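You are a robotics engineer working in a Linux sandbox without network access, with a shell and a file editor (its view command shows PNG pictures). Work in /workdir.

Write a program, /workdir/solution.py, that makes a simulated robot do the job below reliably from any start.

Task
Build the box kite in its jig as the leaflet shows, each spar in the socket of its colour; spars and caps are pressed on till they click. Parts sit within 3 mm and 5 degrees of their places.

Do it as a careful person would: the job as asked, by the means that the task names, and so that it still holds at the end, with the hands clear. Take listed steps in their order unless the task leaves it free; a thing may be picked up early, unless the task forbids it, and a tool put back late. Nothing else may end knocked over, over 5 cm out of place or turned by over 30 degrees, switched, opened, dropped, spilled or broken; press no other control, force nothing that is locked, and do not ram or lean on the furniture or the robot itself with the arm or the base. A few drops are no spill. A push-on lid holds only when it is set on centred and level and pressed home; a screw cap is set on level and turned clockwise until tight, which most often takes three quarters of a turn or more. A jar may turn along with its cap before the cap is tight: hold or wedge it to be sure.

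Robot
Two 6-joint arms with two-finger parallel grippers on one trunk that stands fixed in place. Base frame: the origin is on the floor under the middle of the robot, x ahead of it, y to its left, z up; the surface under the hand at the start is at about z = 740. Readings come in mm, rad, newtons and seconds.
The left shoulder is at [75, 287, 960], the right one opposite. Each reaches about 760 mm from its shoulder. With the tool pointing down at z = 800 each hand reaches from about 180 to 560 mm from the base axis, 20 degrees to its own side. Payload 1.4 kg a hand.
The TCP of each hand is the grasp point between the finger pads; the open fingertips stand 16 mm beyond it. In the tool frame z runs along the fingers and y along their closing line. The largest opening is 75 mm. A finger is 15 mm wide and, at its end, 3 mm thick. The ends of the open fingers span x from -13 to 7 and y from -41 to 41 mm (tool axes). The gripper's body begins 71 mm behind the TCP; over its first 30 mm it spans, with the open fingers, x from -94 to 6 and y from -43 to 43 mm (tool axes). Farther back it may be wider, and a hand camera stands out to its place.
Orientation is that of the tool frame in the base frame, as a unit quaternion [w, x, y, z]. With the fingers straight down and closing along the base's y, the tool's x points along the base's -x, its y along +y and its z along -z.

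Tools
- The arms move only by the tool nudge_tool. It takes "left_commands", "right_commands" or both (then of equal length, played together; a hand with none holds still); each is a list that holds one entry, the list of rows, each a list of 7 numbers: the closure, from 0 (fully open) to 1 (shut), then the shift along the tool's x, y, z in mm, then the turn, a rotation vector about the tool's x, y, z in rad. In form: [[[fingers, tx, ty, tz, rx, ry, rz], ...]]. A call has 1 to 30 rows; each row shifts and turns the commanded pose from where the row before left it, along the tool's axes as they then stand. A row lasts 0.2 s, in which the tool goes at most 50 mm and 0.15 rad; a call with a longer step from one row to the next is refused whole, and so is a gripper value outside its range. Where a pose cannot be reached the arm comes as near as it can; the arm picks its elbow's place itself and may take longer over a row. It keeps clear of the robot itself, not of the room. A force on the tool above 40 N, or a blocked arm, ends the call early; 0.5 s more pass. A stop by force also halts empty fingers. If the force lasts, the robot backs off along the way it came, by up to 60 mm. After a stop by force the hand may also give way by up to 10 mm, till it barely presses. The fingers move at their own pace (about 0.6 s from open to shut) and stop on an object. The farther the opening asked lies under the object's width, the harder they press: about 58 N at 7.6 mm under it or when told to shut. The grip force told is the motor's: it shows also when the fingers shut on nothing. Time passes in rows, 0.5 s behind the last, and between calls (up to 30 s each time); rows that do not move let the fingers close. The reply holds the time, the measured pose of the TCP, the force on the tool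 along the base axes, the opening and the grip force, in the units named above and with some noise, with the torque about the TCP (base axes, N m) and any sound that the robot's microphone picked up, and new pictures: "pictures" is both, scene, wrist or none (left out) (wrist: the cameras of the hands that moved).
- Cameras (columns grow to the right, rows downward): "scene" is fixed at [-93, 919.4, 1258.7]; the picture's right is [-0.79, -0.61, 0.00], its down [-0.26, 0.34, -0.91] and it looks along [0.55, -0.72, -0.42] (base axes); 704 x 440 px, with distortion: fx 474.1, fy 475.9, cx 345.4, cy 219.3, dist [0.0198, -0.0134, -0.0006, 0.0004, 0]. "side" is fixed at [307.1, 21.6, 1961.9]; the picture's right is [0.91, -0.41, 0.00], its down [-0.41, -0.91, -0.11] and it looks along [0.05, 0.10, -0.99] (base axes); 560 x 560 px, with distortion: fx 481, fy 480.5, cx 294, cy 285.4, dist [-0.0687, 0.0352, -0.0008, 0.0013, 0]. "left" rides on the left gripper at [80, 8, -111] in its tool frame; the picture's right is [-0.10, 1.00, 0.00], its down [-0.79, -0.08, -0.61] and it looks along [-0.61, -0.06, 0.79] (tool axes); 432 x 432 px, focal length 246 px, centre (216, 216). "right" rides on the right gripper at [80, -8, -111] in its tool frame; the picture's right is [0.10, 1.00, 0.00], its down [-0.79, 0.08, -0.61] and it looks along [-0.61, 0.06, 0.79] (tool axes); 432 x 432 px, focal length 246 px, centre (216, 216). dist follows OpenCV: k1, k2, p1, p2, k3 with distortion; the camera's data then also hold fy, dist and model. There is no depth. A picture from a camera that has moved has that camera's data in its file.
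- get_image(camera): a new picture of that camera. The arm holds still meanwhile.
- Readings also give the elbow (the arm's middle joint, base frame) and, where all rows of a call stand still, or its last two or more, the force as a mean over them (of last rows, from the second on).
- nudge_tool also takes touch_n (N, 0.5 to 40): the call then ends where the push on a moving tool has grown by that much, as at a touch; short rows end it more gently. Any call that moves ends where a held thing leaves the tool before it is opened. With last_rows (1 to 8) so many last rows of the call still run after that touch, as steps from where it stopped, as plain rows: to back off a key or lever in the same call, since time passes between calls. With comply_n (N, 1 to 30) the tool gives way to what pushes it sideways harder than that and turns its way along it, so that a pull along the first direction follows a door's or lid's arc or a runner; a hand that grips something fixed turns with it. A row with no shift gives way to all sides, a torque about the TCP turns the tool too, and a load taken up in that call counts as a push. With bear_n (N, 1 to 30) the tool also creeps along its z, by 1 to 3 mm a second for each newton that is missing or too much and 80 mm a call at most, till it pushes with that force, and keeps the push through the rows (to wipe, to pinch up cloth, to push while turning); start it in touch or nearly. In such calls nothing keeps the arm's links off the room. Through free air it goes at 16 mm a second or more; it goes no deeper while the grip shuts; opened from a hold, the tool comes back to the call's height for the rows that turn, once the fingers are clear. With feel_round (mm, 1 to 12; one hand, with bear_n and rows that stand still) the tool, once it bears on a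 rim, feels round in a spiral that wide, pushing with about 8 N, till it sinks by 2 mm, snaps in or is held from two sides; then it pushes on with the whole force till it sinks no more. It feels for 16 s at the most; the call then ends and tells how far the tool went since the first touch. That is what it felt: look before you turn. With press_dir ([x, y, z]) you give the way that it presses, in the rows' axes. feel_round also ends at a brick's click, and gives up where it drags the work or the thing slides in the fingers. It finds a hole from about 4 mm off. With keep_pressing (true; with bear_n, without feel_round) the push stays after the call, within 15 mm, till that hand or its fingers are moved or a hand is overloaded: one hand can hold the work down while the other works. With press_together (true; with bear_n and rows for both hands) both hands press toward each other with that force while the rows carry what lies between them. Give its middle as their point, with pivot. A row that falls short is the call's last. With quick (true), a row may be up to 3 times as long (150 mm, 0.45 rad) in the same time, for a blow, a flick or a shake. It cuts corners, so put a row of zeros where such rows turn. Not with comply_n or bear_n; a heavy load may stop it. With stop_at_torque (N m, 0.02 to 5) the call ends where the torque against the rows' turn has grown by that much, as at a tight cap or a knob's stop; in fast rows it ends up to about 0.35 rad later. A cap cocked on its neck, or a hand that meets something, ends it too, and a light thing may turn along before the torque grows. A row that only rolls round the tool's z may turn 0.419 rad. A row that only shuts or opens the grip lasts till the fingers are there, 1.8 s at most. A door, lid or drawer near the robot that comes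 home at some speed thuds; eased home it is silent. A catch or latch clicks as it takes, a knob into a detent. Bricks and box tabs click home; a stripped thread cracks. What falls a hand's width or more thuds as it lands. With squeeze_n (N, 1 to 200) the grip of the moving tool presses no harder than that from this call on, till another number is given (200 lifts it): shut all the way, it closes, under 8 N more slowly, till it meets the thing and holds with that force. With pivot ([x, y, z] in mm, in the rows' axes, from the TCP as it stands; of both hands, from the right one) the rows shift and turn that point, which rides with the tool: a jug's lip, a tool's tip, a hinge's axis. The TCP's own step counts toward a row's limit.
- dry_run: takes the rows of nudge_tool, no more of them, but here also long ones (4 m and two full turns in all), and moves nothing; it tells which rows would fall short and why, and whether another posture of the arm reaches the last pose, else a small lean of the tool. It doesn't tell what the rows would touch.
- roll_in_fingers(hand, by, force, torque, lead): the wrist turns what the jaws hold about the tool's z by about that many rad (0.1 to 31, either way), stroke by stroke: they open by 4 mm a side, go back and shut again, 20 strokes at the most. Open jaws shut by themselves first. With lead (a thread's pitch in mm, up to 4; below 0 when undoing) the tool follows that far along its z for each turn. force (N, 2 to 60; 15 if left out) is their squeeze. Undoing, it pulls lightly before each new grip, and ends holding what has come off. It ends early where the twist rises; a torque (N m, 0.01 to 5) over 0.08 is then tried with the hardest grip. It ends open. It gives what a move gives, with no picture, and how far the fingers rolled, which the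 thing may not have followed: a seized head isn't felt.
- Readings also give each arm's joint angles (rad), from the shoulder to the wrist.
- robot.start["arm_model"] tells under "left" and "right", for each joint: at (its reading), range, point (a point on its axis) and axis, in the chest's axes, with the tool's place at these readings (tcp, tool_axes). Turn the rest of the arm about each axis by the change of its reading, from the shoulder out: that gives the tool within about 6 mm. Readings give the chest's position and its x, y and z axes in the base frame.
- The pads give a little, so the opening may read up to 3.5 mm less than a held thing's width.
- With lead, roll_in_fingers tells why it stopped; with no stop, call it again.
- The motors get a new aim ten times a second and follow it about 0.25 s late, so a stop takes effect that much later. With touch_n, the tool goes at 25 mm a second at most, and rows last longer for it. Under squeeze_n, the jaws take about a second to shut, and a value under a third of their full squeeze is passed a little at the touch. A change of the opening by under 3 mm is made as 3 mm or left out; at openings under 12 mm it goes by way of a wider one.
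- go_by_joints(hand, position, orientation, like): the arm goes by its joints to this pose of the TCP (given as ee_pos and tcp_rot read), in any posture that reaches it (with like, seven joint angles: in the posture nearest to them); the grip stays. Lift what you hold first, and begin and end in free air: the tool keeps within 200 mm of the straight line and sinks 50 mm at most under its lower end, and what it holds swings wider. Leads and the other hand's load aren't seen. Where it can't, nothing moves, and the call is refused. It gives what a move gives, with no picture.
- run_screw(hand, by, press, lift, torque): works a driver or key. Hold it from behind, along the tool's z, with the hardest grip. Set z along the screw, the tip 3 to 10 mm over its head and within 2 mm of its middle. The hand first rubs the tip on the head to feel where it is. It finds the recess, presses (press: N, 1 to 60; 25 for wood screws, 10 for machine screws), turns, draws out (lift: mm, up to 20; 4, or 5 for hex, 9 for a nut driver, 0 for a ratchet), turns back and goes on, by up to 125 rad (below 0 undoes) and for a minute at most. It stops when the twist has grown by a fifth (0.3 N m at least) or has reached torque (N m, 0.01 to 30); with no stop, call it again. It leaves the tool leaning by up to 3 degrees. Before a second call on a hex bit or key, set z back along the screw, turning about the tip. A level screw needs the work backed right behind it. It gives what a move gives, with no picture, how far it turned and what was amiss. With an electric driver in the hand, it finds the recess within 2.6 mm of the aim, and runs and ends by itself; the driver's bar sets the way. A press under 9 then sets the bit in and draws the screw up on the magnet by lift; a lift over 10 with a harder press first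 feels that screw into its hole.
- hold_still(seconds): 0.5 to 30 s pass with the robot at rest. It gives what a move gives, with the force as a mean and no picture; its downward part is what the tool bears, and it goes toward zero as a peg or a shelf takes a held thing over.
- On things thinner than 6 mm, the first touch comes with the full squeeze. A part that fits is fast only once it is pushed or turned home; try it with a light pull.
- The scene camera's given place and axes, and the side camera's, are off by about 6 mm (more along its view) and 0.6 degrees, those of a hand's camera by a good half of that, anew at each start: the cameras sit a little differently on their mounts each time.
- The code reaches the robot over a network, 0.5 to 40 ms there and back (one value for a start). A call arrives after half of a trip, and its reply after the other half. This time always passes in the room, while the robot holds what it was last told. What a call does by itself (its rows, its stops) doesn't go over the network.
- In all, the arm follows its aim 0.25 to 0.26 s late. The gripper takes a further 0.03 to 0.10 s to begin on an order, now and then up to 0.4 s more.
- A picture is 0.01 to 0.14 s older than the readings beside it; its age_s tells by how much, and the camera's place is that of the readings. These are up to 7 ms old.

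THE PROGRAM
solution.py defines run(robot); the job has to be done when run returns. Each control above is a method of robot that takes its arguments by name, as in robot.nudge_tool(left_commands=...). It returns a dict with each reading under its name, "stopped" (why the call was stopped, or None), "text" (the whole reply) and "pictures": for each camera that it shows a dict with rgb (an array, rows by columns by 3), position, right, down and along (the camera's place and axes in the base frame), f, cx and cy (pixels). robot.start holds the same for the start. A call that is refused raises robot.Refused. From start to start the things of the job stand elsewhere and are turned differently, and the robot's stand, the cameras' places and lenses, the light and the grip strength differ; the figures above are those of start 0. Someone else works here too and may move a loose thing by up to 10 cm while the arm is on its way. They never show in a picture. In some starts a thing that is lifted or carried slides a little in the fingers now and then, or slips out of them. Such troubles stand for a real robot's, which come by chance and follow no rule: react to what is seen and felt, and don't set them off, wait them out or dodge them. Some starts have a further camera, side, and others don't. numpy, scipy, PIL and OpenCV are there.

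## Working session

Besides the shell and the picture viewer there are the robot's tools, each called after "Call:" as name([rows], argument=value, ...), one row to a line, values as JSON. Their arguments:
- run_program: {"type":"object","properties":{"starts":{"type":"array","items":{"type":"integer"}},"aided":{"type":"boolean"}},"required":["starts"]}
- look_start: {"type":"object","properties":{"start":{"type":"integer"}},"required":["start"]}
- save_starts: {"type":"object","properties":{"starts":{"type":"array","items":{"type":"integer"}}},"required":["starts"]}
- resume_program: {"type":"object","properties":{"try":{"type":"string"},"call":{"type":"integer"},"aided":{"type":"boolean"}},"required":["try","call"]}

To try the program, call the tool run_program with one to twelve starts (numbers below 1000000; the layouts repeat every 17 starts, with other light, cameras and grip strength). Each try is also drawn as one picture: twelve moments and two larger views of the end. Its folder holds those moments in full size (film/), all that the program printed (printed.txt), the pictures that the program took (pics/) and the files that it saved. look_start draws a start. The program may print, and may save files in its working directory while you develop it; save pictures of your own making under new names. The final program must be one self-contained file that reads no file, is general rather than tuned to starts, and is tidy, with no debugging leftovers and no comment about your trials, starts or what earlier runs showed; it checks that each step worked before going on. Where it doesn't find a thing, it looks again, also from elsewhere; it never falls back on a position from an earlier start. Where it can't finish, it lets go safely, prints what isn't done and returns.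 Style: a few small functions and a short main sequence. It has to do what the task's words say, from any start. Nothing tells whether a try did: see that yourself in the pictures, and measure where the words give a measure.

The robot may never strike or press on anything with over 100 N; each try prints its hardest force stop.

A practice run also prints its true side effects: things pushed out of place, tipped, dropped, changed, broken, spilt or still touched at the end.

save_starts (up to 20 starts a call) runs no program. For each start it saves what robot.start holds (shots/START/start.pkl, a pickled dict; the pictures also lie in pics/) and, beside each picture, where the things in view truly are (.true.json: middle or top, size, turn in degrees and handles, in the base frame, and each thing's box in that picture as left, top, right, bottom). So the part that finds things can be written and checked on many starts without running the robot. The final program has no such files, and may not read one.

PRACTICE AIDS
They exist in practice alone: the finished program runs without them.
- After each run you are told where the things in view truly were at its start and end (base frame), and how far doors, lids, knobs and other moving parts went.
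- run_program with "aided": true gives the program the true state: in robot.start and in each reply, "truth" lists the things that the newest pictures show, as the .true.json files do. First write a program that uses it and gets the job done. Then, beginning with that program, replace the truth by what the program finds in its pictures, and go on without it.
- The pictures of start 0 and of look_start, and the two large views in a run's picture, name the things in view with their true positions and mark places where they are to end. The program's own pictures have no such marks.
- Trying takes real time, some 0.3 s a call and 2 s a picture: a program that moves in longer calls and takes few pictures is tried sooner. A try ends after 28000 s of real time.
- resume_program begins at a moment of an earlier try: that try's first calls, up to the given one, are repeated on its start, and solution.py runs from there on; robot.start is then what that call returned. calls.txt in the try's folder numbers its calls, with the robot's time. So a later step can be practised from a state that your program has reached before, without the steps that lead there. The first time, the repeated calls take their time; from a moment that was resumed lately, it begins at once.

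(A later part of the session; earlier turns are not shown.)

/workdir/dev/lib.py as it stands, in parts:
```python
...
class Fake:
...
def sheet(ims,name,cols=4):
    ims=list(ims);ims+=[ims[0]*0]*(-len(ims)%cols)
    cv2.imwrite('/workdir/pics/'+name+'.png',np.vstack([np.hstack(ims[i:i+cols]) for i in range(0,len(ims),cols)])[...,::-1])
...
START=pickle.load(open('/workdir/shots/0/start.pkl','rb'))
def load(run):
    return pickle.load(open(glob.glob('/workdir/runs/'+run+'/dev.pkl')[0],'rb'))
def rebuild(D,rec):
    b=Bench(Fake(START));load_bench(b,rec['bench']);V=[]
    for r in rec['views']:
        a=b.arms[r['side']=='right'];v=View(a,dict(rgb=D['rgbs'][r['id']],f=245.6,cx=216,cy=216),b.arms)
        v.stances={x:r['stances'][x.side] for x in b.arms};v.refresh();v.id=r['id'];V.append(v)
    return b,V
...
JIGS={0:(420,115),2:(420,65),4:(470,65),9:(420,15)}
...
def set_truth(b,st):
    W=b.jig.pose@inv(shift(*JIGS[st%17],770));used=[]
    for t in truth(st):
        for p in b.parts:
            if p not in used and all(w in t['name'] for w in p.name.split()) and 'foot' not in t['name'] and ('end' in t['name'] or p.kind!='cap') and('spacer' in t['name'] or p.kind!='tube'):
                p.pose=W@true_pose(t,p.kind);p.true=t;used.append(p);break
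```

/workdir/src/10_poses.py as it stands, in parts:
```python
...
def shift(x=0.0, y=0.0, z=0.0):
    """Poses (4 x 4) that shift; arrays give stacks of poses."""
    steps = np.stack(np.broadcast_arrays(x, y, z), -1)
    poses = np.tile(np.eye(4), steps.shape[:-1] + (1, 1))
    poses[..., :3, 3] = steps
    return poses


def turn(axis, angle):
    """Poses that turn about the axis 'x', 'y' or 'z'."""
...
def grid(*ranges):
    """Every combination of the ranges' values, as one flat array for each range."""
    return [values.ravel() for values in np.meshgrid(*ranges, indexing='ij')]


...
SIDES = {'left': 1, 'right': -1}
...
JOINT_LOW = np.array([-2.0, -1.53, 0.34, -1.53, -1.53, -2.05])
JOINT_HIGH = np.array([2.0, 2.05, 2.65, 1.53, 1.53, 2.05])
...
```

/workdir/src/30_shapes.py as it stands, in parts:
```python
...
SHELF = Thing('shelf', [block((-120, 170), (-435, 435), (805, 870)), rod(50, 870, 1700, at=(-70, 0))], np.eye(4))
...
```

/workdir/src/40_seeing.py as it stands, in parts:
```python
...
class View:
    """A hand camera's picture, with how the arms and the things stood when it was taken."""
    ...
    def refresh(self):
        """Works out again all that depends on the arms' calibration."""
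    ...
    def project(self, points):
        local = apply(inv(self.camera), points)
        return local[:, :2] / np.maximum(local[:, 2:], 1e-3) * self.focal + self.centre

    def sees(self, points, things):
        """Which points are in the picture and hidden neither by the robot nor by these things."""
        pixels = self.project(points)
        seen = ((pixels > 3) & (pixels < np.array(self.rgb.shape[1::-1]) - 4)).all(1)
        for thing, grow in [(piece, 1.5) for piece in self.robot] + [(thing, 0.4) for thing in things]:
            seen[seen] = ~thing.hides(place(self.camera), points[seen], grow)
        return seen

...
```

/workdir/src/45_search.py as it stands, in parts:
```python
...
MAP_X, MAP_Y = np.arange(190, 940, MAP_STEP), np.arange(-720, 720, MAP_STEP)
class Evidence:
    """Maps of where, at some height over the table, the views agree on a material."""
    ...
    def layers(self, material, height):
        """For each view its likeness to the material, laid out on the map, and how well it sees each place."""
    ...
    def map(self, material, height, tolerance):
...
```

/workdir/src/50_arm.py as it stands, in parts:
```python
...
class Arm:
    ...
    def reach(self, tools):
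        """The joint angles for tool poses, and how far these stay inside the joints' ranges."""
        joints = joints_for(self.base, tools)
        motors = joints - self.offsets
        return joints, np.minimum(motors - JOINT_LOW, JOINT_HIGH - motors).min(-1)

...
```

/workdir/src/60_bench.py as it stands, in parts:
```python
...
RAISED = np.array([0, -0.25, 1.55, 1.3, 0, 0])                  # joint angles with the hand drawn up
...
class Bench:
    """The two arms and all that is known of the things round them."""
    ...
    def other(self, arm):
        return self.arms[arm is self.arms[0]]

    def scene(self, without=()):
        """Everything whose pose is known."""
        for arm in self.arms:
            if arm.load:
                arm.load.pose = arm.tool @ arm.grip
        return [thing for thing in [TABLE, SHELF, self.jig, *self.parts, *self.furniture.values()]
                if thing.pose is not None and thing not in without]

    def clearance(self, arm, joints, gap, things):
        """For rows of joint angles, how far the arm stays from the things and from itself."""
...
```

```bash
cd /workdir; cat src/60_bench.py src/65_calibrate.py src/70_find.py
```

```text
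# ---------------------------------------------------------------- moving about the bench

JOINT_REACH = np.array([500, 500, 400, 320, 320, 320.0])       # mm of travel that a rad counts for
RAISED = np.array([0, -0.25, 1.55, 1.3, 0, 0])                  # joint angles with the hand drawn up
MARGIN = 18.0                                                  # kept from everything while travelling


def travel_length(a, b):
    return norm((a - b) * JOINT_REACH, axis=-1)


def eased(a, b, count):
    """Steps from a to b that start and end gently."""
    return a + np.multiply.outer((1 - np.cos(np.linspace(0, np.pi, count + 1)[1:])) / 2, b - a)


class Bench:
    """The two arms and all that is known of the things round them."""

    def __init__(self, robot):
        self.robot, self.random = robot, np.random.default_rng(1)
        self.arms = [Arm(robot, side) for side in SIDES]
        self.jig = Thing('jig', jig_solids())
        self.parts = ([Part('spar', colour) for colour in CORNERS] + [Part('cell', 'red'), Part('cell', 'yellow')]
                      + [Part(kind) for kind in ['cross'] + 4 * ['tube'] + 4 * ['cap']])
        self.furniture = {}

    def other(self, arm):
        return self.arms[arm is self.arms[0]]

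    def scene(self, without=()):
        """Everything whose pose is known."""
        for arm in self.arms:
            if arm.load:
                arm.load.pose = arm.tool @ arm.grip
        return [thing for thing in [TABLE, SHELF, self.jig, *self.parts, *self.furniture.values()]
                if thing.pose is not None and thing not in without]

    def clearance(self, arm, joints, gap, things):
        """For rows of joint angles, how far the arm stays from the things and from itself."""
        middles, radii = arm.balls(joints, gap)
        shoulder, elbow = (place(link)[:, None] for link in link_poses(arm.base, joints)[1:3])
        hand = middles[:, radii < 20] - shoulder
        along = np.clip((hand * unit(elbow - shoulder)).sum(-1, keepdims=True), -60, UPPER_ARM)
        gaps = [(norm(hand - along * unit(elbow - shoulder), axis=-1) - radii[radii < 20]).min(1) - 45]
        for thing in things:
            far = np.broadcast_to(radii + 35, middles.shape[:2]).ravel()
            gaps.append((thing.distance(middles.reshape(-1, 3), far).reshape(middles.shape[:2]) - radii).min(1))
        return np.minimum(np.min(gaps, 0), 35)

    def part_clearance(self, part, poses, things):
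        """For poses of a part, how far it stays from the things."""
        points = apply(poses, part.skin)
        return np.min([thing.distance(points.reshape(-1, 3), 35).reshape(points.shape[:2]).min(1) for thing in things], 0)

    def route(self, arm, start, goal, things):
        """Joint angles to go through in straight lines, found by growing paths from both ends."""
        def room(joints):
            gaps = self.clearance(arm, joints, max(arm.gap, arm.opening), things)
            if arm.load:
                poses = link_poses(arm.base, joints)[-1] @ arm.grip
                gaps = np.minimum(gaps, self.part_clearance(arm.load, poses, things + [SHOULDERS]))
            return gaps

        def advance(a, b):
            path = np.linspace(a, b, int(travel_length(a, b) / 12) + 2)
            needed = np.minimum(ends[0] + 0.1 * travel_length(path, start), ends[1] + 0.1 * travel_length(path, goal))
            tight = room(path) < np.minimum(needed, MARGIN)
            return path[tight.argmax() * 2 // 3] if tight.any() else b

        ends, trees = room(np.array([start, goal])) - 3, ([[start]], [[goal]])
        for attempt in range(400):
            near, far = trees[attempt % 2], trees[1 - attempt % 2]
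            path = near[self.random.integers(len(near))]
            if attempt:
                lure = path[-1] + self.random.random() * (RAISED - path[-1]) * (0, 1, 1, 1, 0.5, 0.5)
                lure += self.random.normal(0, 0.5 * self.random.random(), 6)
                path = path + [advance(path[-1], np.clip(lure, JOINT_LOW + 0.1, JOINT_HIGH - 0.1))]
                if travel_length(path[-1], path[-2]) < 15:
                    continue
                near.append(path)
            rest = min(far, key=lambda other: travel_length(other[-1], path[-1]) * self.random.uniform(1, 2))
            if advance(path[-1], rest[-1]) is rest[-1]:
                stops, short = (rest + path[::-1] if attempt % 2 else path + rest[::-1]), [start]
                while len(stops) > 1:
                    skip = max(k for k in range(1, len(stops)) if k == 1 or advance(stops[0], stops[k]) is stops[k])
                    stops = stops[skip:]
                    short.append(stops[0])
                return short
        raise Trouble('the %s arm finds no free way' % arm.side)

    def travel(self, arm, goal):
        """Takes an arm to these joint angles, round everything."""
        other = self.other(arm)
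        stops = self.route(arm, arm.joints, goal, self.scene([arm.load]) + other.body(other.joints, other.gap))
        arm.glide(np.vstack([eased(a, b, int(travel_length(a, b) / 30) + 3) for a, b in zip(stops, stops[1:])]))

    def park(self, arm):
        goal = RAISED + (0.9 * SIDES[arm.side], 0, 0, 0, 0, 0)
        if travel_length(arm.joints, goal) > 30:
            self.travel(arm, goal)

    def look(self, arm, joints=None):
        """A picture from a hand, after going to these joint angles."""
        if joints is not None:
            self.travel(arm, joints)
        arm.send([arm.command], pictures='wrist')
        self.other(arm).note(arm.reply)
        return View(arm, arm.reply['pictures'][arm.side], self.arms)

    def viewpoints(self, arm, target, distances, roll=0.5, through=(), avoid=()):
        """Random joint angles, clear of everything, from which the hand's camera sees a point; and its places."""
        def spread(low, high):
            return self.random.uniform(low, high, 2000)

        bearing = np.arctan2(*(target - place(arm.base))[1::-1])
        spots = place(arm.mount) + spread(*distances)[:, None] * unit(np.c_[spread(-0.4, -0.2), spread(-0.2, 0.2),
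                                                                            spread(1, 1)])
        tools = (shift(*target) @ turn('z', bearing + spread(-1.6, 1.6)) @ turn('y', np.pi - spread(-0.5, 1.4))
                 @ turn('z', spread(-roll, roll)) @ shift(*-spots.T))
        (joints, room), eyes, other = arm.reach(tools), place(tools @ arm.mount), self.other(arm)
        good, robot = room > 0.05, other.body(other.joints, other.gap)
        for thing in self.scene(through) + robot:
            good[good] = ~thing.hides(target, eyes[good], 0.5)
        good &= np.cumsum(good) <= 300
        if good.any():
            good[good] = self.clearance(arm, joints[good], OPEN, self.scene([arm.load]) + robot + list(avoid)) > 25
        if not good.any():
            raise Trouble('the %s hand finds nowhere to look from' % arm.side)
        return joints[good], eyes[good]
# ---------------------------------------------------------------- learning the arms' errors

def survey(bench):
    """Pictures of the whole table, taken from high above its near edge."""
    views = []
    for arm in bench.arms:
        bench.park(bench.other(arm))
        for bearing, heading, out, lean in ((0.6, 0.3, 280, -0.1), (0.4, 0.1, 330, 0.2), (0, 0, 290, -0.15),
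                                            (-0.1, -0.6, 330, 0.15), (-0.5, 0.3, 340, 0.2), (-0.6, -0.6, 300, -0.15),
                                            (-0.9, -0.3, 340, -0.1), (-0.8, -0.2, 400, 0.3), (-0.7, -1.2, 370, 0.1)):
            sign = SIDES[arm.side]
            tool = (arm.base @ turn('z', sign * bearing) @ shift(out, 0, 90)
                    @ turn('z', sign * (heading - bearing)) @ turn('y', np.pi - lean))
            views.append(bench.look(arm, np.clip(arm.reach(tool)[0], JOINT_LOW + 0.1, JOINT_HIGH - 0.1)))
    return views


def calibrate_camera(arm, views):
    """Finds the camera's colour cast and its place on the hand from how it sees the grey fingers."""
    view = copy.copy(next(view for view in views if view.arm is arm))
    view.rgb = np.uint8(np.percentile([each.rgb for each in views if each.arm is arm], 60, axis=0))
    view.lab = cv2.cvtColor(np.float32(view.rgb) / 255, cv2.COLOR_RGB2Lab)
    column, row = view.project(apply(view.tool, (-10, 0, -85)))[0].astype(int)
    grey = view.rgb[row - 30:row + 30, column - 60:column + 60].mean((0, 1))
    arm.cast = grey / grey.mean()
    view.refresh()
    view.robot = []
    fingers = Thing('fingers', [Solid((solid.corners + (0, OPEN / 2, 0)) * (1, sign, 1), 'black')
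                                for solid in FINGER.solids for sign in (1, -1)] + PALM.solids, view.tool)
    fit([(fingers, view.camera, (2, 2, 5, 0.004, 0.004, 0.004))], [view], [], reach=24, slack=0.01)
    arm.mount = inv(fingers.pose) @ view.camera
    arm.mount_guess = arm.mount, np.linalg.cholesky(fingers.doubt + np.diag([0.04] * 3 + [1e-6] * 3))


def sight_jig(bench, view):
    """The jig as one view alone shows it, or None."""
    view.refresh()
    guesses = ([bench.jig.pose] if bench.jig.pose is not None else
               Evidence([view]).guesses(bench.jig, shift(z=SOCKET_Z) @ turn('z', np.arange(0, 6.28, 0.08)), 1, 6))
    for guess in guesses:
        jig = bench.jig.at(guess)
        fit([(jig, guess, (10, 10, 10, 0.05, 0.05, 0.05))], [view], bench.scene([bench.jig]), reach=10, slack=0.1)
        sockets = apply(jig.pose, [(x, y, 2) for x, y in CORNERS.values()])
        if jig.support > 0.5 and view.sees(sockets, bench.scene([bench.jig])).sum() >= 3:
            weights = inv(np.linalg.cholesky(jig.doubt + np.diag([0.06] * 3 + [4e-6] * 3)))
            return view, inv(view.camera) @ jig.pose, weights
    return None


def calibrate_arms(bench, views):
    """Finds the errors of both arms, and the jig's pose, with which all views of the jig agree best."""
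    sightings = [sighting for sighting in (sight_jig(bench, view) for view in views) if sighting]
    if {view.arm for view, _, _ in sightings} != set(bench.arms):
        raise Trouble('the jig is not seen by both hands')
    first = np.median([as_step(view.camera @ seen) for view, seen, _ in sightings], 0) * (1, 1, 0, 0, 0, 1)
    data = [list(map(np.array, zip(*[(*view.stances[arm][:2], seen, weights)
                                     for view, seen, weights in sightings if view.arm is arm]))) for arm in bench.arms]

    def misfit(values):
        bench.jig.pose = shift(z=SOCKET_Z) @ from_step(first + values[:6] * (50, 50, 0.01, 0.001, 0.001, 0.3))
        errors = [values]
        for arm, own, (readings, plays, seen, weights) in zip(bench.arms, values[7:].reshape(2, 4, 6), data):
            arm.base = shift(z=10 * values[6]) @ arm.given_base @ from_step(own[0] * (12, 3, 3, 0.003, 0.015, 0))
            arm.offsets = own[1] * (0.008, 0.01, 0.01, 0.06, 0.03, 0.06)
            arm.sag = SAG + own[2] * (0, 0.0005, 0.001, 0.003, 0.004, 0)
            arm.mount = arm.mount_guess[0] @ from_step(arm.mount_guess[1] @ own[3])
            jigs = link_poses(arm.base, arm.true_joints(readings, plays))[-1] @ arm.mount @ seen
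            errors.append(np.einsum('nij,nj->ni', weights, as_step(inv(bench.jig.pose) @ jigs)).ravel())
        return np.concatenate(errors)

    left = misfit(least_squares(misfit, np.zeros(55), loss='soft_l1', f_scale=2, max_nfev=40).x)
    print('cal', [len(d[0]) for d in data], len(views), 'rms', np.sqrt((left[55:]**2).mean()).round(2), np.abs(left).max().round(1), as_step(bench.jig.pose).round(3), [np.degrees(arm.offsets).round(2) for arm in bench.arms])
    for view in views:
        view.refresh()


def close_views(bench, arm, count):
    """Pictures of the jig from postures that differ as much as they can."""
    bench.park(bench.other(arm))
    joints, _ = bench.viewpoints(arm, place(bench.jig.pose), (230, 400), roll=1.5)
    chosen = [arm.joints]
    for _ in range(count):
        chosen.append(joints[np.min([travel_length(joints, each) for each in chosen], 0).argmax()])
    views, chosen = [], chosen[1:]
    while chosen:
        views.append(bench.look(arm, chosen.pop(travel_length(np.array(chosen), arm.joints).argmin())))
    return views
# ---------------------------------------------------------------- finding things

def resting_poses(part, fallen):
    """The ways in which a part stands in its place in the kit, or else lies on the table, over the origin."""
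    def lying(count):
        return (shift(z=TABLE_Z + part.high[0] + 2) @ turn('z', np.linspace(0, 2 * np.pi, count, endpoint=False))
                @ turn('y', np.pi / 2) @ shift(z=-part.height / 2))

    if part.kind in ('cell', 'cross'):
        return shift(z=TABLE_Z) @ turn('z', np.linspace(0, np.pi / 2, 24, endpoint=False))
    if part.kind == 'cap':
        return lying(1)
    return lying({'spar': 150, 'tube': 30}[part.kind]) if fallen else shift(z=[TABLE_Z + 8])


def nearest_views(bench, part, views, count):
    points = apply(part.pose, [point for point, _, _ in part.probes()])
    worth = [view.sees(points, bench.scene([part])).mean() / norm(place(view.camera) - part.middle) for view in views]
    return [views[k] for k in np.argsort(worth)[::-1][:count] if worth[k] > 0]


def refine(bench, part, views, off=4.0):
    """Fits a resting part, which may be off by so much, to the views."""
    tilt, yaw = {'spar': (0.04, 0.04), 'tube': (0.04, 0.1), 'cap': (0.15, 0.4)}.get(part.kind, (0.002, 0.06))
    part.support = 0.0
    if views:
        fit([(part, shift(*part.middle), (off, off, off / 3, tilt, tilt, yaw))], views, bench.scene(), reach=3 + off)


def orient_cap(bench, cap, views):
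    """Fits a cap whose place is roughly known, whichever way it lies or stands."""
    middle, tries = cap.middle, []
    for yaw, tilt in [(yaw, 1.8) for yaw in np.arange(6) * np.pi / 3] + [(0, 0), (0, np.pi)]:
        cap.pose = shift(*middle) @ turn('z', yaw) @ turn('y', tilt) @ shift(z=-cap.height / 2)
        refine(bench, cap, views, 3.0)
        tries.append((cap.support, cap.pose))
    cap.support, cap.pose = max(tries, key=lambda each: each[0])


def find(bench, parts, evidence, fallen=False):
    """Gives poses to as many of these like parts as the evidence shows."""
    scout, found = copy.copy(parts[0]), []
    for pose in evidence.guesses(scout, resting_poses(scout, fallen), 2 * len(parts) + 2, 6 if scout.kind == 'spar' else 3):
        scout.pose = pose
        if bench.part_clearance(scout, pose[None], bench.scene([TABLE, *bench.furniture.values()]))[0] > -1:
            views = nearest_views(bench, scout, evidence.views, 6)
            (orient_cap if scout.kind == 'cap' else refine)(bench, scout, views)
            found.append((scout.support * len(views) / (len(views) + 0.5), scout.pose, scout.middle))
    print(scout.name, np.array(evidence.last), np.array([f[0] for f in found]))  # dev
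    for support, pose, middle in sorted(found, key=lambda each: -each[0]):
        missing = [part for part in parts if part.pose is None]
        if missing and support > 0.5 and all(part.pose is None or norm(part.middle - middle) > 12 for part in parts):
            missing[0].pose = pose


def find_holder(bench, name, solids, parts, views):
    """Adds the stand in which these parts stand in a row to the furniture."""
    feet = np.array([place(part.pose)[:2] for part in parts if part.pose is not None and part.pose[2, 2] > 0.9])
    if len(feet) > 1:
        along = np.linalg.svd(feet - feet.mean(0))[2][0]
        tries = [Thing(name, solids, shift(*feet.mean(0), TABLE_Z) @ turn('z', yaw - np.arctan2(*along)))
                 for yaw in (0, np.pi)]
        for holder in tries:
            fit([(holder, holder.pose, (4, 4, 0.5, 0.001, 0.001, 0.05))], views, bench.scene([bench.furniture.get(name)]))
        bench.furniture[name] = max(tries, key=lambda holder: holder.support)


def find_loose_parts(bench, views):
    """Looks in the views for all parts whose pose isn't known."""
    evidence = Evidence(views)
    for fallen, name in itertools.product((False, True), dict.fromkeys(part.name for part in bench.parts)):
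        missing = [part for part in bench.parts if part.name == name and part.pose is None]
        if missing and (not fallen or missing[0].kind in ('spar', 'tube')):
            find(bench, missing, evidence, fallen)
```

```bash
cd /workdir; cat dev/tail.py dev/lib.py dev/x1.py dev/c6.py dev/build.sh dev/ed.py
```

```text
# ======== DEV TAIL
import pickle, time, sys, traceback, os
np.set_printoptions(precision=2, suppress=True, linewidth=200)
DEV = dict(calls=[], fits=[], rgbs=[], marks={}, base=0)
class Spy:
    def __init__(s, robot): s._r = robot; s.start = robot.start; s.Refused = robot.Refused
    def __getattr__(s, name):
        def call(**kw):
            r = getattr(s._r, name)(**kw)
            DEV['calls'].append((name, kw, {k: v for k, v in r.items() if k != 'pictures'}))
            if 'truth' in r and r.get('pictures'): DEV['truth'] = r['truth']
            extra = [l for l in r['text'].split('\n') if not l.startswith(('t:', 'left_', 'right_', 'chest', 'left joints', 'right joints'))]
            if extra and name != 'get_image': print('  [%d]' % (DEV['base'] + len(DEV['calls'])), ' | '.join(extra)[:300])
            return r
        return call
def rec_view(v):
    if not hasattr(v, 'id') or DEV['rgbs'][v.id] is not v.rgb: v.id = len(DEV['rgbs']); DEV['rgbs'].append(v.rgb)
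    return dict(id=v.id, side=v.arm.side, stances={a.side: s for a, s in v.stances.items()})
ARM_KEYS = 'base mount offsets sag friction cast trim play drag aim opening grip command reading gap mount_guess'.split()
def rec_bench(b):
    return dict(arms=[dict({k: getattr(a, k, None) for k in ARM_KEYS}, load=b.parts.index(a.load) if a.load else None) for a in b.arms], jig=b.jig.pose,
                parts=[{k: v for k, v in vars(p).items() if k not in ('solids', 'skin', 'low', 'high', 'height')} for p in b.parts],
                furniture={k: (t.name, [(s.corners, s.material) for s in t.solids], t.pose) for k, t in b.furniture.items()}, call=DEV['base'] + len(DEV['calls']))
def load_bench(b, d):
    for a, x in zip(b.arms, d['arms']):
        vars(a).update(x); a.load = None if x['load'] is None else b.parts[x['load']]
    b.jig.pose = d['jig']
    for p, x in zip(b.parts, d['parts']): vars(p).update(x)
    b.furniture = {k: Thing(n, [Solid(*s) for s in S], T) for k, (n, S, T) in d['furniture'].items()}
def mark(name, views=()):
    DEV['marks'][name] = dict(bench=rec_bench(DEV['bench']), views=[rec_view(v) for v in views])
    print('MARK', name, 'call', DEV['base'] + len(DEV['calls']), 'wall %.0f cpu %.0f' % (time.time() - DEV['t0'], time.process_time()))
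_fit = fit
def fit(doubts, views, scene, reach=8.0, slack=0.7):
    who = sys._getframe(1).f_code.co_name; b = DEV['bench']
    def ident(t): return b.parts.index(t) if t in b.parts else t.name
    rec = dict(who=who, bench=rec_bench(b), views=[rec_view(v) for v in views], reach=reach, slack=slack, scene=[ident(t) for t in scene], doubts=[(ident(t), t.pose, f, s) for t, f, s in doubts])
    _fit(doubts, views, scene, reach, slack)
    rec['out'] = [(t.pose, t.support, t.sighted) for t, _, _ in doubts]; DEV['fits'].append(rec)
_init = Bench.__init__
def _binit(s, robot): _init(s, robot); DEV['bench'] = s
Bench.__init__ = _binit
def resume(robot, run, name):
    d = pickle.load(open('/workdir/runs/%s/marks.pkl' % run, 'rb'))[name]['bench']
    if 'arm_model' not in robot.start: robot.start['arm_model'] = {s: dict(at=robot.start[s + '_joint angles']) for s in SIDES}
    b = Bench(robot); load_bench(b, d); DEV['base'] = d['call']; return b
_run = run
def run(robot):
    DEV['t0'] = time.time(); DEV['truth0'] = robot.start.get('truth')
    try: _run(Spy(robot))
    except Exception: traceback.print_exc(file=sys.stdout)
    finally:
        mark('end'); DEV.pop('bench'); pickle.dump(DEV['marks'], open('marks.pkl', 'wb')); pickle.dump(DEV, open('dev.pkl', 'wb'))
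import glob,pickle,sys,time,json,os
for _f in sorted(glob.glob('/workdir/src/[0-8]*.py')): exec(compile(open(_f).read(),_f,'exec'))
np.set_printoptions(precision=2,suppress=True,linewidth=200)
class Fake:
    def __init__(s,start): s.start=start
def draw(view,things,z=2,scene=(),crop=None,flip=True,size=None):
    pts=[]
    for t in things:
        eye=place(view.camera);P=t.outline(eye)[0]
        if not len(P): continue
        P=P[~t.hides(eye,P,-.15)];ok=view.sees(P+1.5*unit(eye-P),[o for o in scene if o is not t and o.name!=t.name])
        pts+=[(u,o) for u,o in zip(view.project(P),ok)]
    x0,y0,w=0,0,432
    if crop is not None:
        c=view.project(crop[0])[0];w=crop[1];x0,y0=c[0]-w/2,c[1]-w/2
    if size: z=size/w
    n=int(round(w*z))
    im=cv2.warpAffine(view.rgb,np.array([[z,0,(.5-x0)*z-.5],[0,z,(.5-y0)*z-.5]]),(n,n),flags=cv2.INTER_CUBIC)
    for u,o in pts:
        if abs(u).max()<3000: cv2.circle(im,tuple(int(round(v)) for v in (u-(x0,y0)+.5)*z-.5),0 if z<3 else 1,(0,255,255) if o else (255,0,255),-1)
    return im[::-1,::-1].copy() if flip else im
def sheet(ims,name,cols=4):
    ims=list(ims);ims+=[ims[0]*0]*(-len(ims)%cols)
    cv2.imwrite('/workdir/pics/'+name+'.png',np.vstack([np.hstack(ims[i:i+cols]) for i in range(0,len(ims),cols)])[...,::-1])
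def marks(view,thing,scene,reach=2.0,slide=(0,0),least=.3):
    P,n,o,s=view.edges(thing,[t for t in scene if t is not thing],reach,slide)
    if not len(P): return P,n,np.zeros(0,int)
    w=s*np.exp(-.5*(o/reach)**2);i=w.argmax(1);r=np.arange(len(P));k=w[r,i]>least
    q=view.project(P)+o[r,i][:,None]*n;L=apply(inv(thing.pose),P)
    return P[k],q[k],np.array([abs(x.distance(L)) for x in thing.solids]).argmin(0)[k]
def hull_gap(uv,q):
    h=uv[cv2.convexHull(uv.astype(np.float32),returnPoints=False)[:,0]];e=np.roll(h,-1,0)-h;k=norm(e,axis=1)>1e-3;h,e=h[k],e[k];n=unit(e[:,::-1]*(1,-1));n*=np.sign(((h-h.mean(0))*n).sum(1))[:,None]
    return (q@n.T-(h*n).sum(1)).max(1)
def outline_gap(view,corners,pose,q,idx):
    r=np.zeros(len(q))
    for k in set(idx): r[idx==k]=hull_gap(view.project(apply(pose,corners[k])),q[idx==k])
    return r
_t=open('/workdir/dev/tail.py').read()
exec(_t[_t.index('def load_bench'):_t.index('def mark(')])
START=pickle.load(open('/workdir/shots/0/start.pkl','rb'))
def load(run):
    return pickle.load(open(glob.glob('/workdir/runs/'+run+'/dev.pkl')[0],'rb'))
def rebuild(D,rec):
    b=Bench(Fake(START));load_bench(b,rec['bench']);V=[]
    for r in rec['views']:
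        a=b.arms[r['side']=='right'];v=View(a,dict(rgb=D['rgbs'][r['id']],f=245.6,cx=216,cy=216),b.arms)
        v.stances={x:r['stances'][x.side] for x in b.arms};v.refresh();v.id=r['id'];V.append(v)
    return b,V
def label(im,t):
    im=np.ascontiguousarray(im);cv2.putText(im,str(t),(4,18),0,.55,(0,0,0),3);cv2.putText(im,str(t),(4,18),0,.55,(255,255,0),1);return im
def truth(s):
    out={}
    for f in glob.glob(f'/workdir/shots/{s%17}/pics/*.true.json'):
        for t in json.load(open(f))['things']: out[t['name'],tuple(t['centre'])]=t
    return list(out.values())
JIGS={0:(420,115),2:(420,65),4:(470,65),9:(420,15)}
def true_pose(t,kind):
    return shift(*t['centre'])@turn('z',np.radians(t['yaw']))@turn('y',np.radians(t['tilt'])*(kind=='cap'))@shift(z=-HEIGHTS[kind]/2)
def set_truth(b,st):
    W=b.jig.pose@inv(shift(*JIGS[st%17],770));used=[]
    for t in truth(st):
        for p in b.parts:
            if p not in used and all(w in t['name'] for w in p.name.split()) and 'foot' not in t['name'] and ('end' in t['name'] or p.kind!='cap') and('spacer' in t['name'] or p.kind!='tube'):
                p.pose=W@true_pose(t,p.kind);p.true=t;used.append(p);break
def run(robot):
    b=Bench(robot)
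    print([ (t['name'],t['centre']) for t in robot.start['truth']][:3])
    r=robot.get_image(camera='left');print(r.keys(),r['text'][:200])
    views=survey(b); mark('survey',views)
    for a in b.arms: calibrate_camera(a,views); print(as_step(inv(from_step(CAMERA_MOUNTS[a.side]))@a.mount))
    calibrate_arms(b,views); calibrate_arms(b,views); mark('cal1',views)
    b.furniture['k']=Thing('k',[block((440,1000),(-900,900),(740,1020)),block((220,1000),(-900,900),(740,820))],np.eye(4))
    _h=b.furniture['k'].hides=lambda e,p,g:np.zeros(len(p),bool)
    for a in b.arms[::-1]: views+=close_views(b,a,9)
    calibrate_arms(b,views); b.furniture={};mark('cal2',views)
from lib import *
ims=[]
for st in JIGS:
    D=load(f'014_start{st}');b,V=rebuild(D,D['marks']['cal1']);set_truth(b,st);T=[(p.name,p.middle) for p in b.parts]
    for p in b.parts: p.pose=None
    t=time.time();find_loose_parts(b,V);print('time',time.time()-t,[None if p.pose is None else round(float(min(norm(p.middle-m) for n,m in T if n==p.name)),1) for p in b.parts])
    E=Evidence(V);L,W=map(np.array,zip(*E.layers('table',740)));A=(cv2.blur(np.moveaxis(L*(W>.2),0,-1),(3,3))).max(-1)
    L,W=map(np.array,zip(*E.layers('paper',740)));P=(L*W).sum(0)/(W.sum(0)+.3);L,W=map(np.array,zip(*E.layers('dark',748)));K=(L*W).sum(0)/(W.sum(0)+.3)
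    ims.append(np.uint8(np.clip(np.dstack([K,A,P])[::-1,::-1]*255,0,255)))
sheet(ims,'c1',4)
#!/bin/bash
# build.sh [experiment.py]  -> dev solution;  build.sh final -> clean solution
cd /workdir
python3 - "$1" <<'P'
import glob,sys
x=sys.argv[1]
fs=sorted(glob.glob('src/[0-9]*.py'))
s='\n\n'.join(open(f).read() for f in fs)
if x!='final':
    if x: s+='\n\n'+open('dev/'+x).read()
    s+=open('dev/tail.py').read()
else: s=''.join(l for l in s.splitlines(True) if not l.rstrip().endswith('# dev'))
compile(s,'solution.py','exec');open('solution.py','w').write(s);print(len(s.splitlines()),'lines')
P
import glob
def sub(f,*pairs):
    p=glob.glob('/workdir/src/'+f+'*.py')[0] if not f.startswith('/') else f
    s=open(p).read()
    for a,b in zip(pairs[::2],pairs[1::2]):
        if isinstance(a,tuple):
            i=s.index(a[0]);j=s.index(a[1],i) if a[1] else len(s);s=s[:i]+b+s[j:]
        else:
            assert s.count(a)==1,(s.count(a),a);s=s.replace(a,b)
    open(p,'w').write(s)
```

View /workdir/start0/pics/000_scene.png

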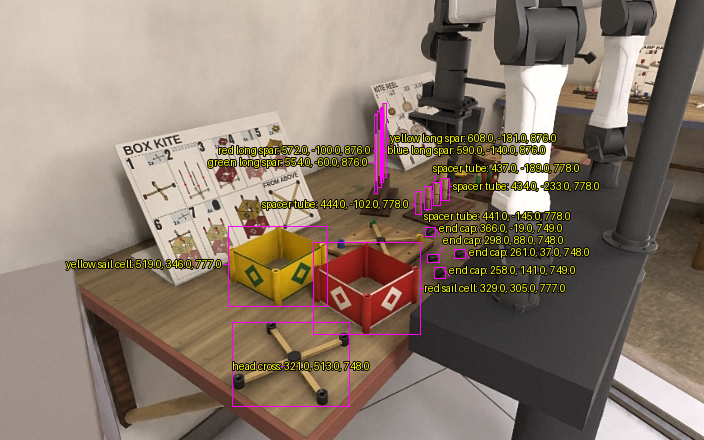

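View /workdir/start0/pics/000_side.png

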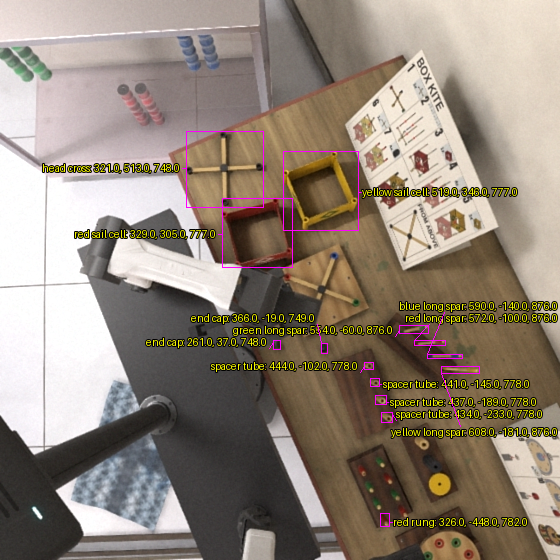

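```bash
cd /workdir/dev; cat > c7.py <<'E'
from lib import *
ims=[]
for st in JIGS:
    D=load(f'014_start{st}');b,V=rebuild(D,D['marks']['cal1']);b.parts=Bench(Fake(START)).parts;set_truth(b,st)
    E=Evidence(V);L,W=map(np.array,zip(*E.layers('black',750)));m=(L*W).sum(0)/(W.sum(0)+.7)
    im=np.uint8(np.clip(np.dstack([m]*3)*300,0,255));im=cv2.resize(im,None,fx=2,fy=2,interpolation=cv2.INTER_NEAREST)
    for p in b.parts[-4:]:
        x,y,_=p.middle;cv2.circle(im,(int((y-MAP_Y[0])/1.5+1),int((x-MAP_X[0])/1.5+1)),14,(255,0,0),1)
    ims.append(im[::-1,::-1])
sheet(ims,'c1',2)
E
python3 c7.py
```

```text
(no output)
```

View /workdir/pics/c1.png

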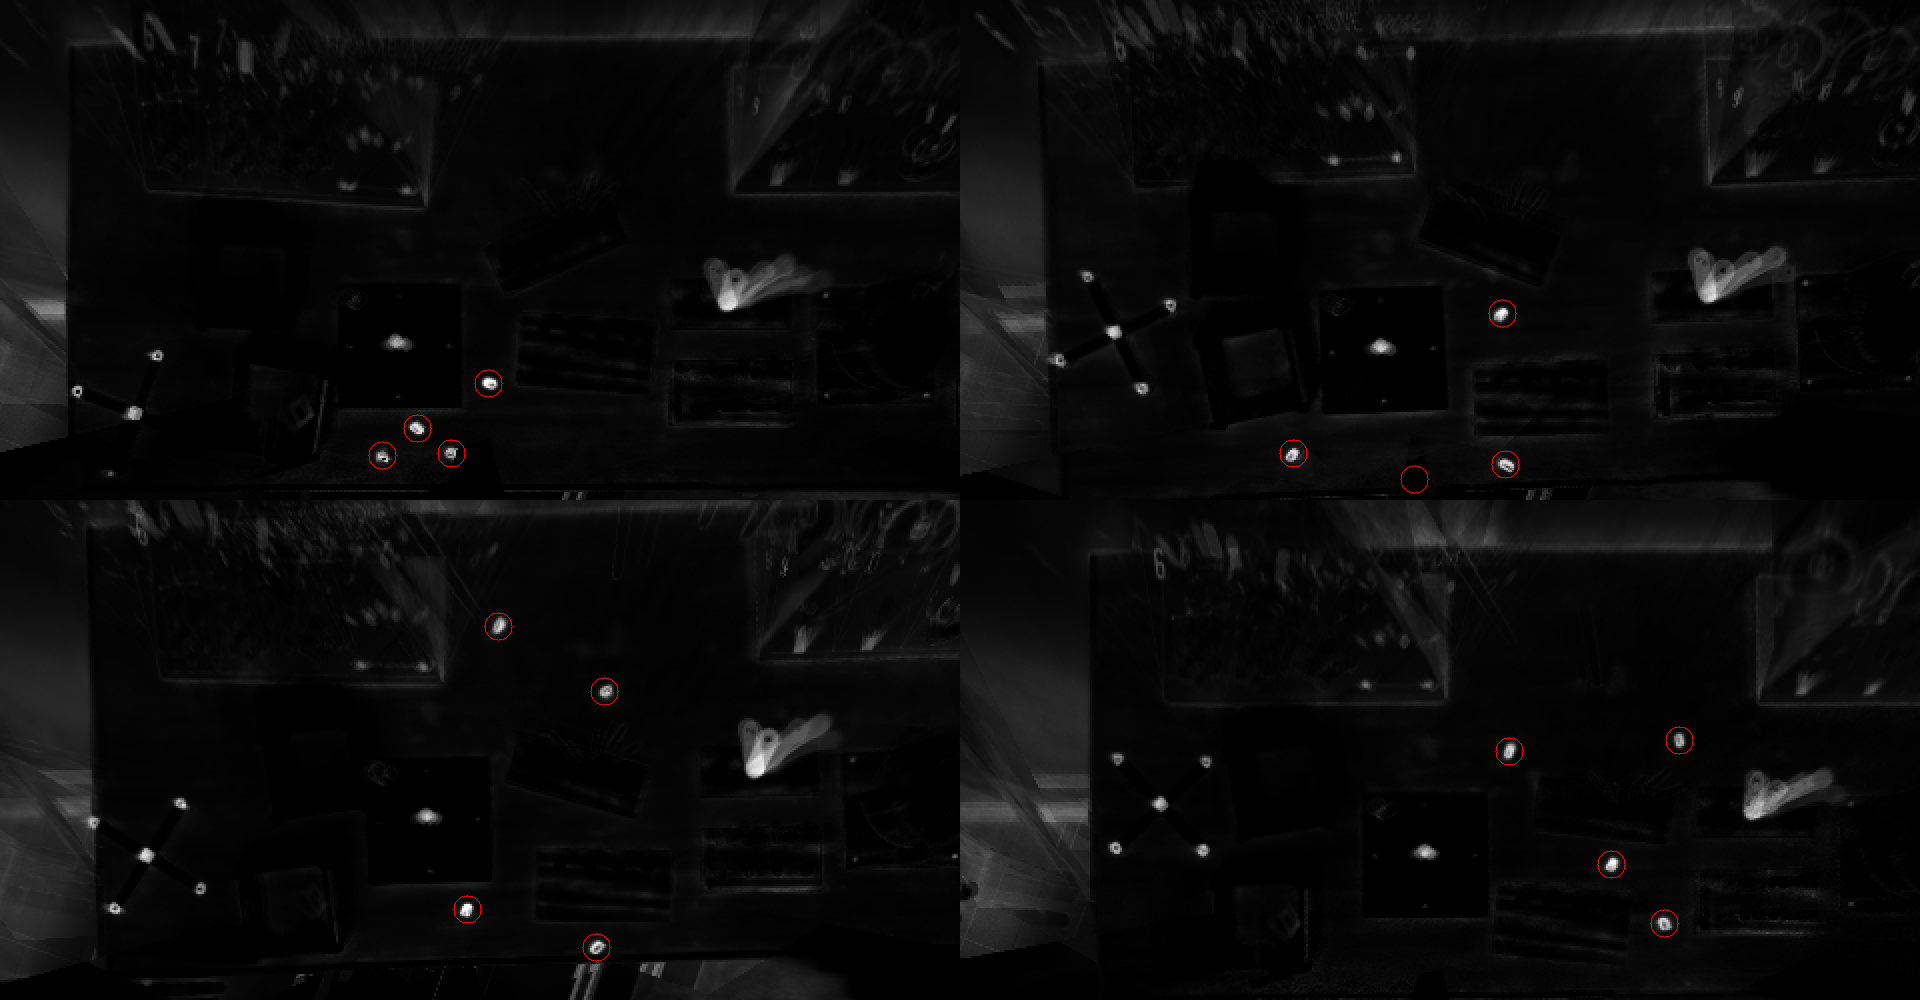

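```bash
cd /workdir/dev; cat > c8.py <<'E'
from lib import *
b=Bench(Fake(START))
X,Y=grid(np.arange(215,800,10.),np.arange(-600,620,10.));P=np.c_[X,Y,X*0+748]
def cover(arm,q):
    v=View(arm,dict(rgb=np.zeros((432,432,3),np.uint8),f=245.6,cx=216,cy=216),b.arms);o=b.other(arm)
    v.stances={arm:(q,np.zeros(6),75),o:(RAISED+(0.9*SIDES[o.side],0,0,0,0,0),np.zeros(6),75)};v.refresh()
    u=v.project(P);return v.sees(P,[SHELF])&(u>15).all(1)&(u<417).all(1)
def q_of(arm,bearing,heading,out,lean):
    sign=SIDES[arm.side]
    tool=(arm.base@turn('z',sign*bearing)@shift(out,0,90)@turn('z',sign*(heading-bearing))@turn('y',np.pi-lean))
    q,r=arm.reach(tool);return np.clip(q,JOINT_LOW+.1,JOINT_HIGH-.1),r
ims=[]
for L in (((0.6, 0.3, 280, -0.1), (0.4, 0.1, 330, 0.2), (0, 0, 290, -0.15),(-0.1, -0.6, 330, 0.15), (-0.5, 0.3, 340, 0.2), (-0.6, -0.6, 300, -0.15),(-0.9, -0.3, 340, -0.1), (-0.8, -0.2, 400, 0.3), (-0.7, -1.2, 370, 0.1)),
   ((0.7, 0.3, 230, -0.2), (0.4, 0.1, 330, 0.2), (0.2,1.0,260,-0.1),(0, 0, 200, -0.15),(-0.1, -0.6, 330, 0.15), (-0.5, 0.3, 340, 0.2), (-0.7, -0.7, 240, -0.2),(-1.1, -0.4, 300, -0.2), (-0.8, -0.2, 400, 0.3), (-0.7, -1.2, 370, 0.1))):
    c=0
    for a in b.arms:
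        for l in L:
            q,r=q_of(a,*l);c=c+cover(a,q)
            if a.side=='left':print(l,r.round(2),b.clearance(a,q[None],75,b.scene()))
    im=cv2.applyColorMap(np.uint8(np.minimum(c,8)*31).reshape(59,-1)[::-1,::-1].copy(),cv2.COLORMAP_JET)[...,::-1];ims.append(cv2.resize(im,None,fx=5,fy=5,interpolation=0))
    m=(abs(Y-50)<500);print([(c[m]<k).mean().round(3) for k in (1,2,3)])
sheet(ims,'c1',2)
E
python3 c8.py
```

```text
(0.6, 0.3, 280, -0.1) -0.2 [35.]
(0.4, 0.1, 330, 0.2) 0.07 [35.]
(0, 0, 290, -0.15) -0.28 [35.]
(-0.1, -0.6, 330, 0.15) 0.0 [35.]
(-0.5, 0.3, 340, 0.2) 0.01 [35.]
(-0.6, -0.6, 300, -0.15) -0.3 [35.]
(-0.9, -0.3, 340, -0.1) -0.33 [35.]
(-0.8, -0.2, 400, 0.3) 0.03 [35.]
(-0.7, -1.2, 370, 0.1) -0.16 [35.]
[np.float64(0.007), np.float64(0.058), np.float64(0.132)]
(0.7, 0.3, 230, -0.2) -0.22 [35.]
(0.4, 0.1, 330, 0.2) 0.07 [35.]
(0.2, 1.0, 260, -0.1) -0.14 [35.]
(0, 0, 200, -0.15) -0.18 [35.]
(-0.1, -0.6, 330, 0.15) 0.0 [35.]
(-0.5, 0.3, 340, 0.2) 0.01 [35.]
(-0.7, -0.7, 240, -0.2) -0.25 [35.]
(-1.1, -0.4, 300, -0.2) -0.29 [35.]
(-0.8, -0.2, 400, 0.3) 0.03 [35.]
(-0.7, -1.2, 370, 0.1) -0.16 [35.]
[np.float64(0.0), np.float64(0.0), np.float64(0.0)]
```

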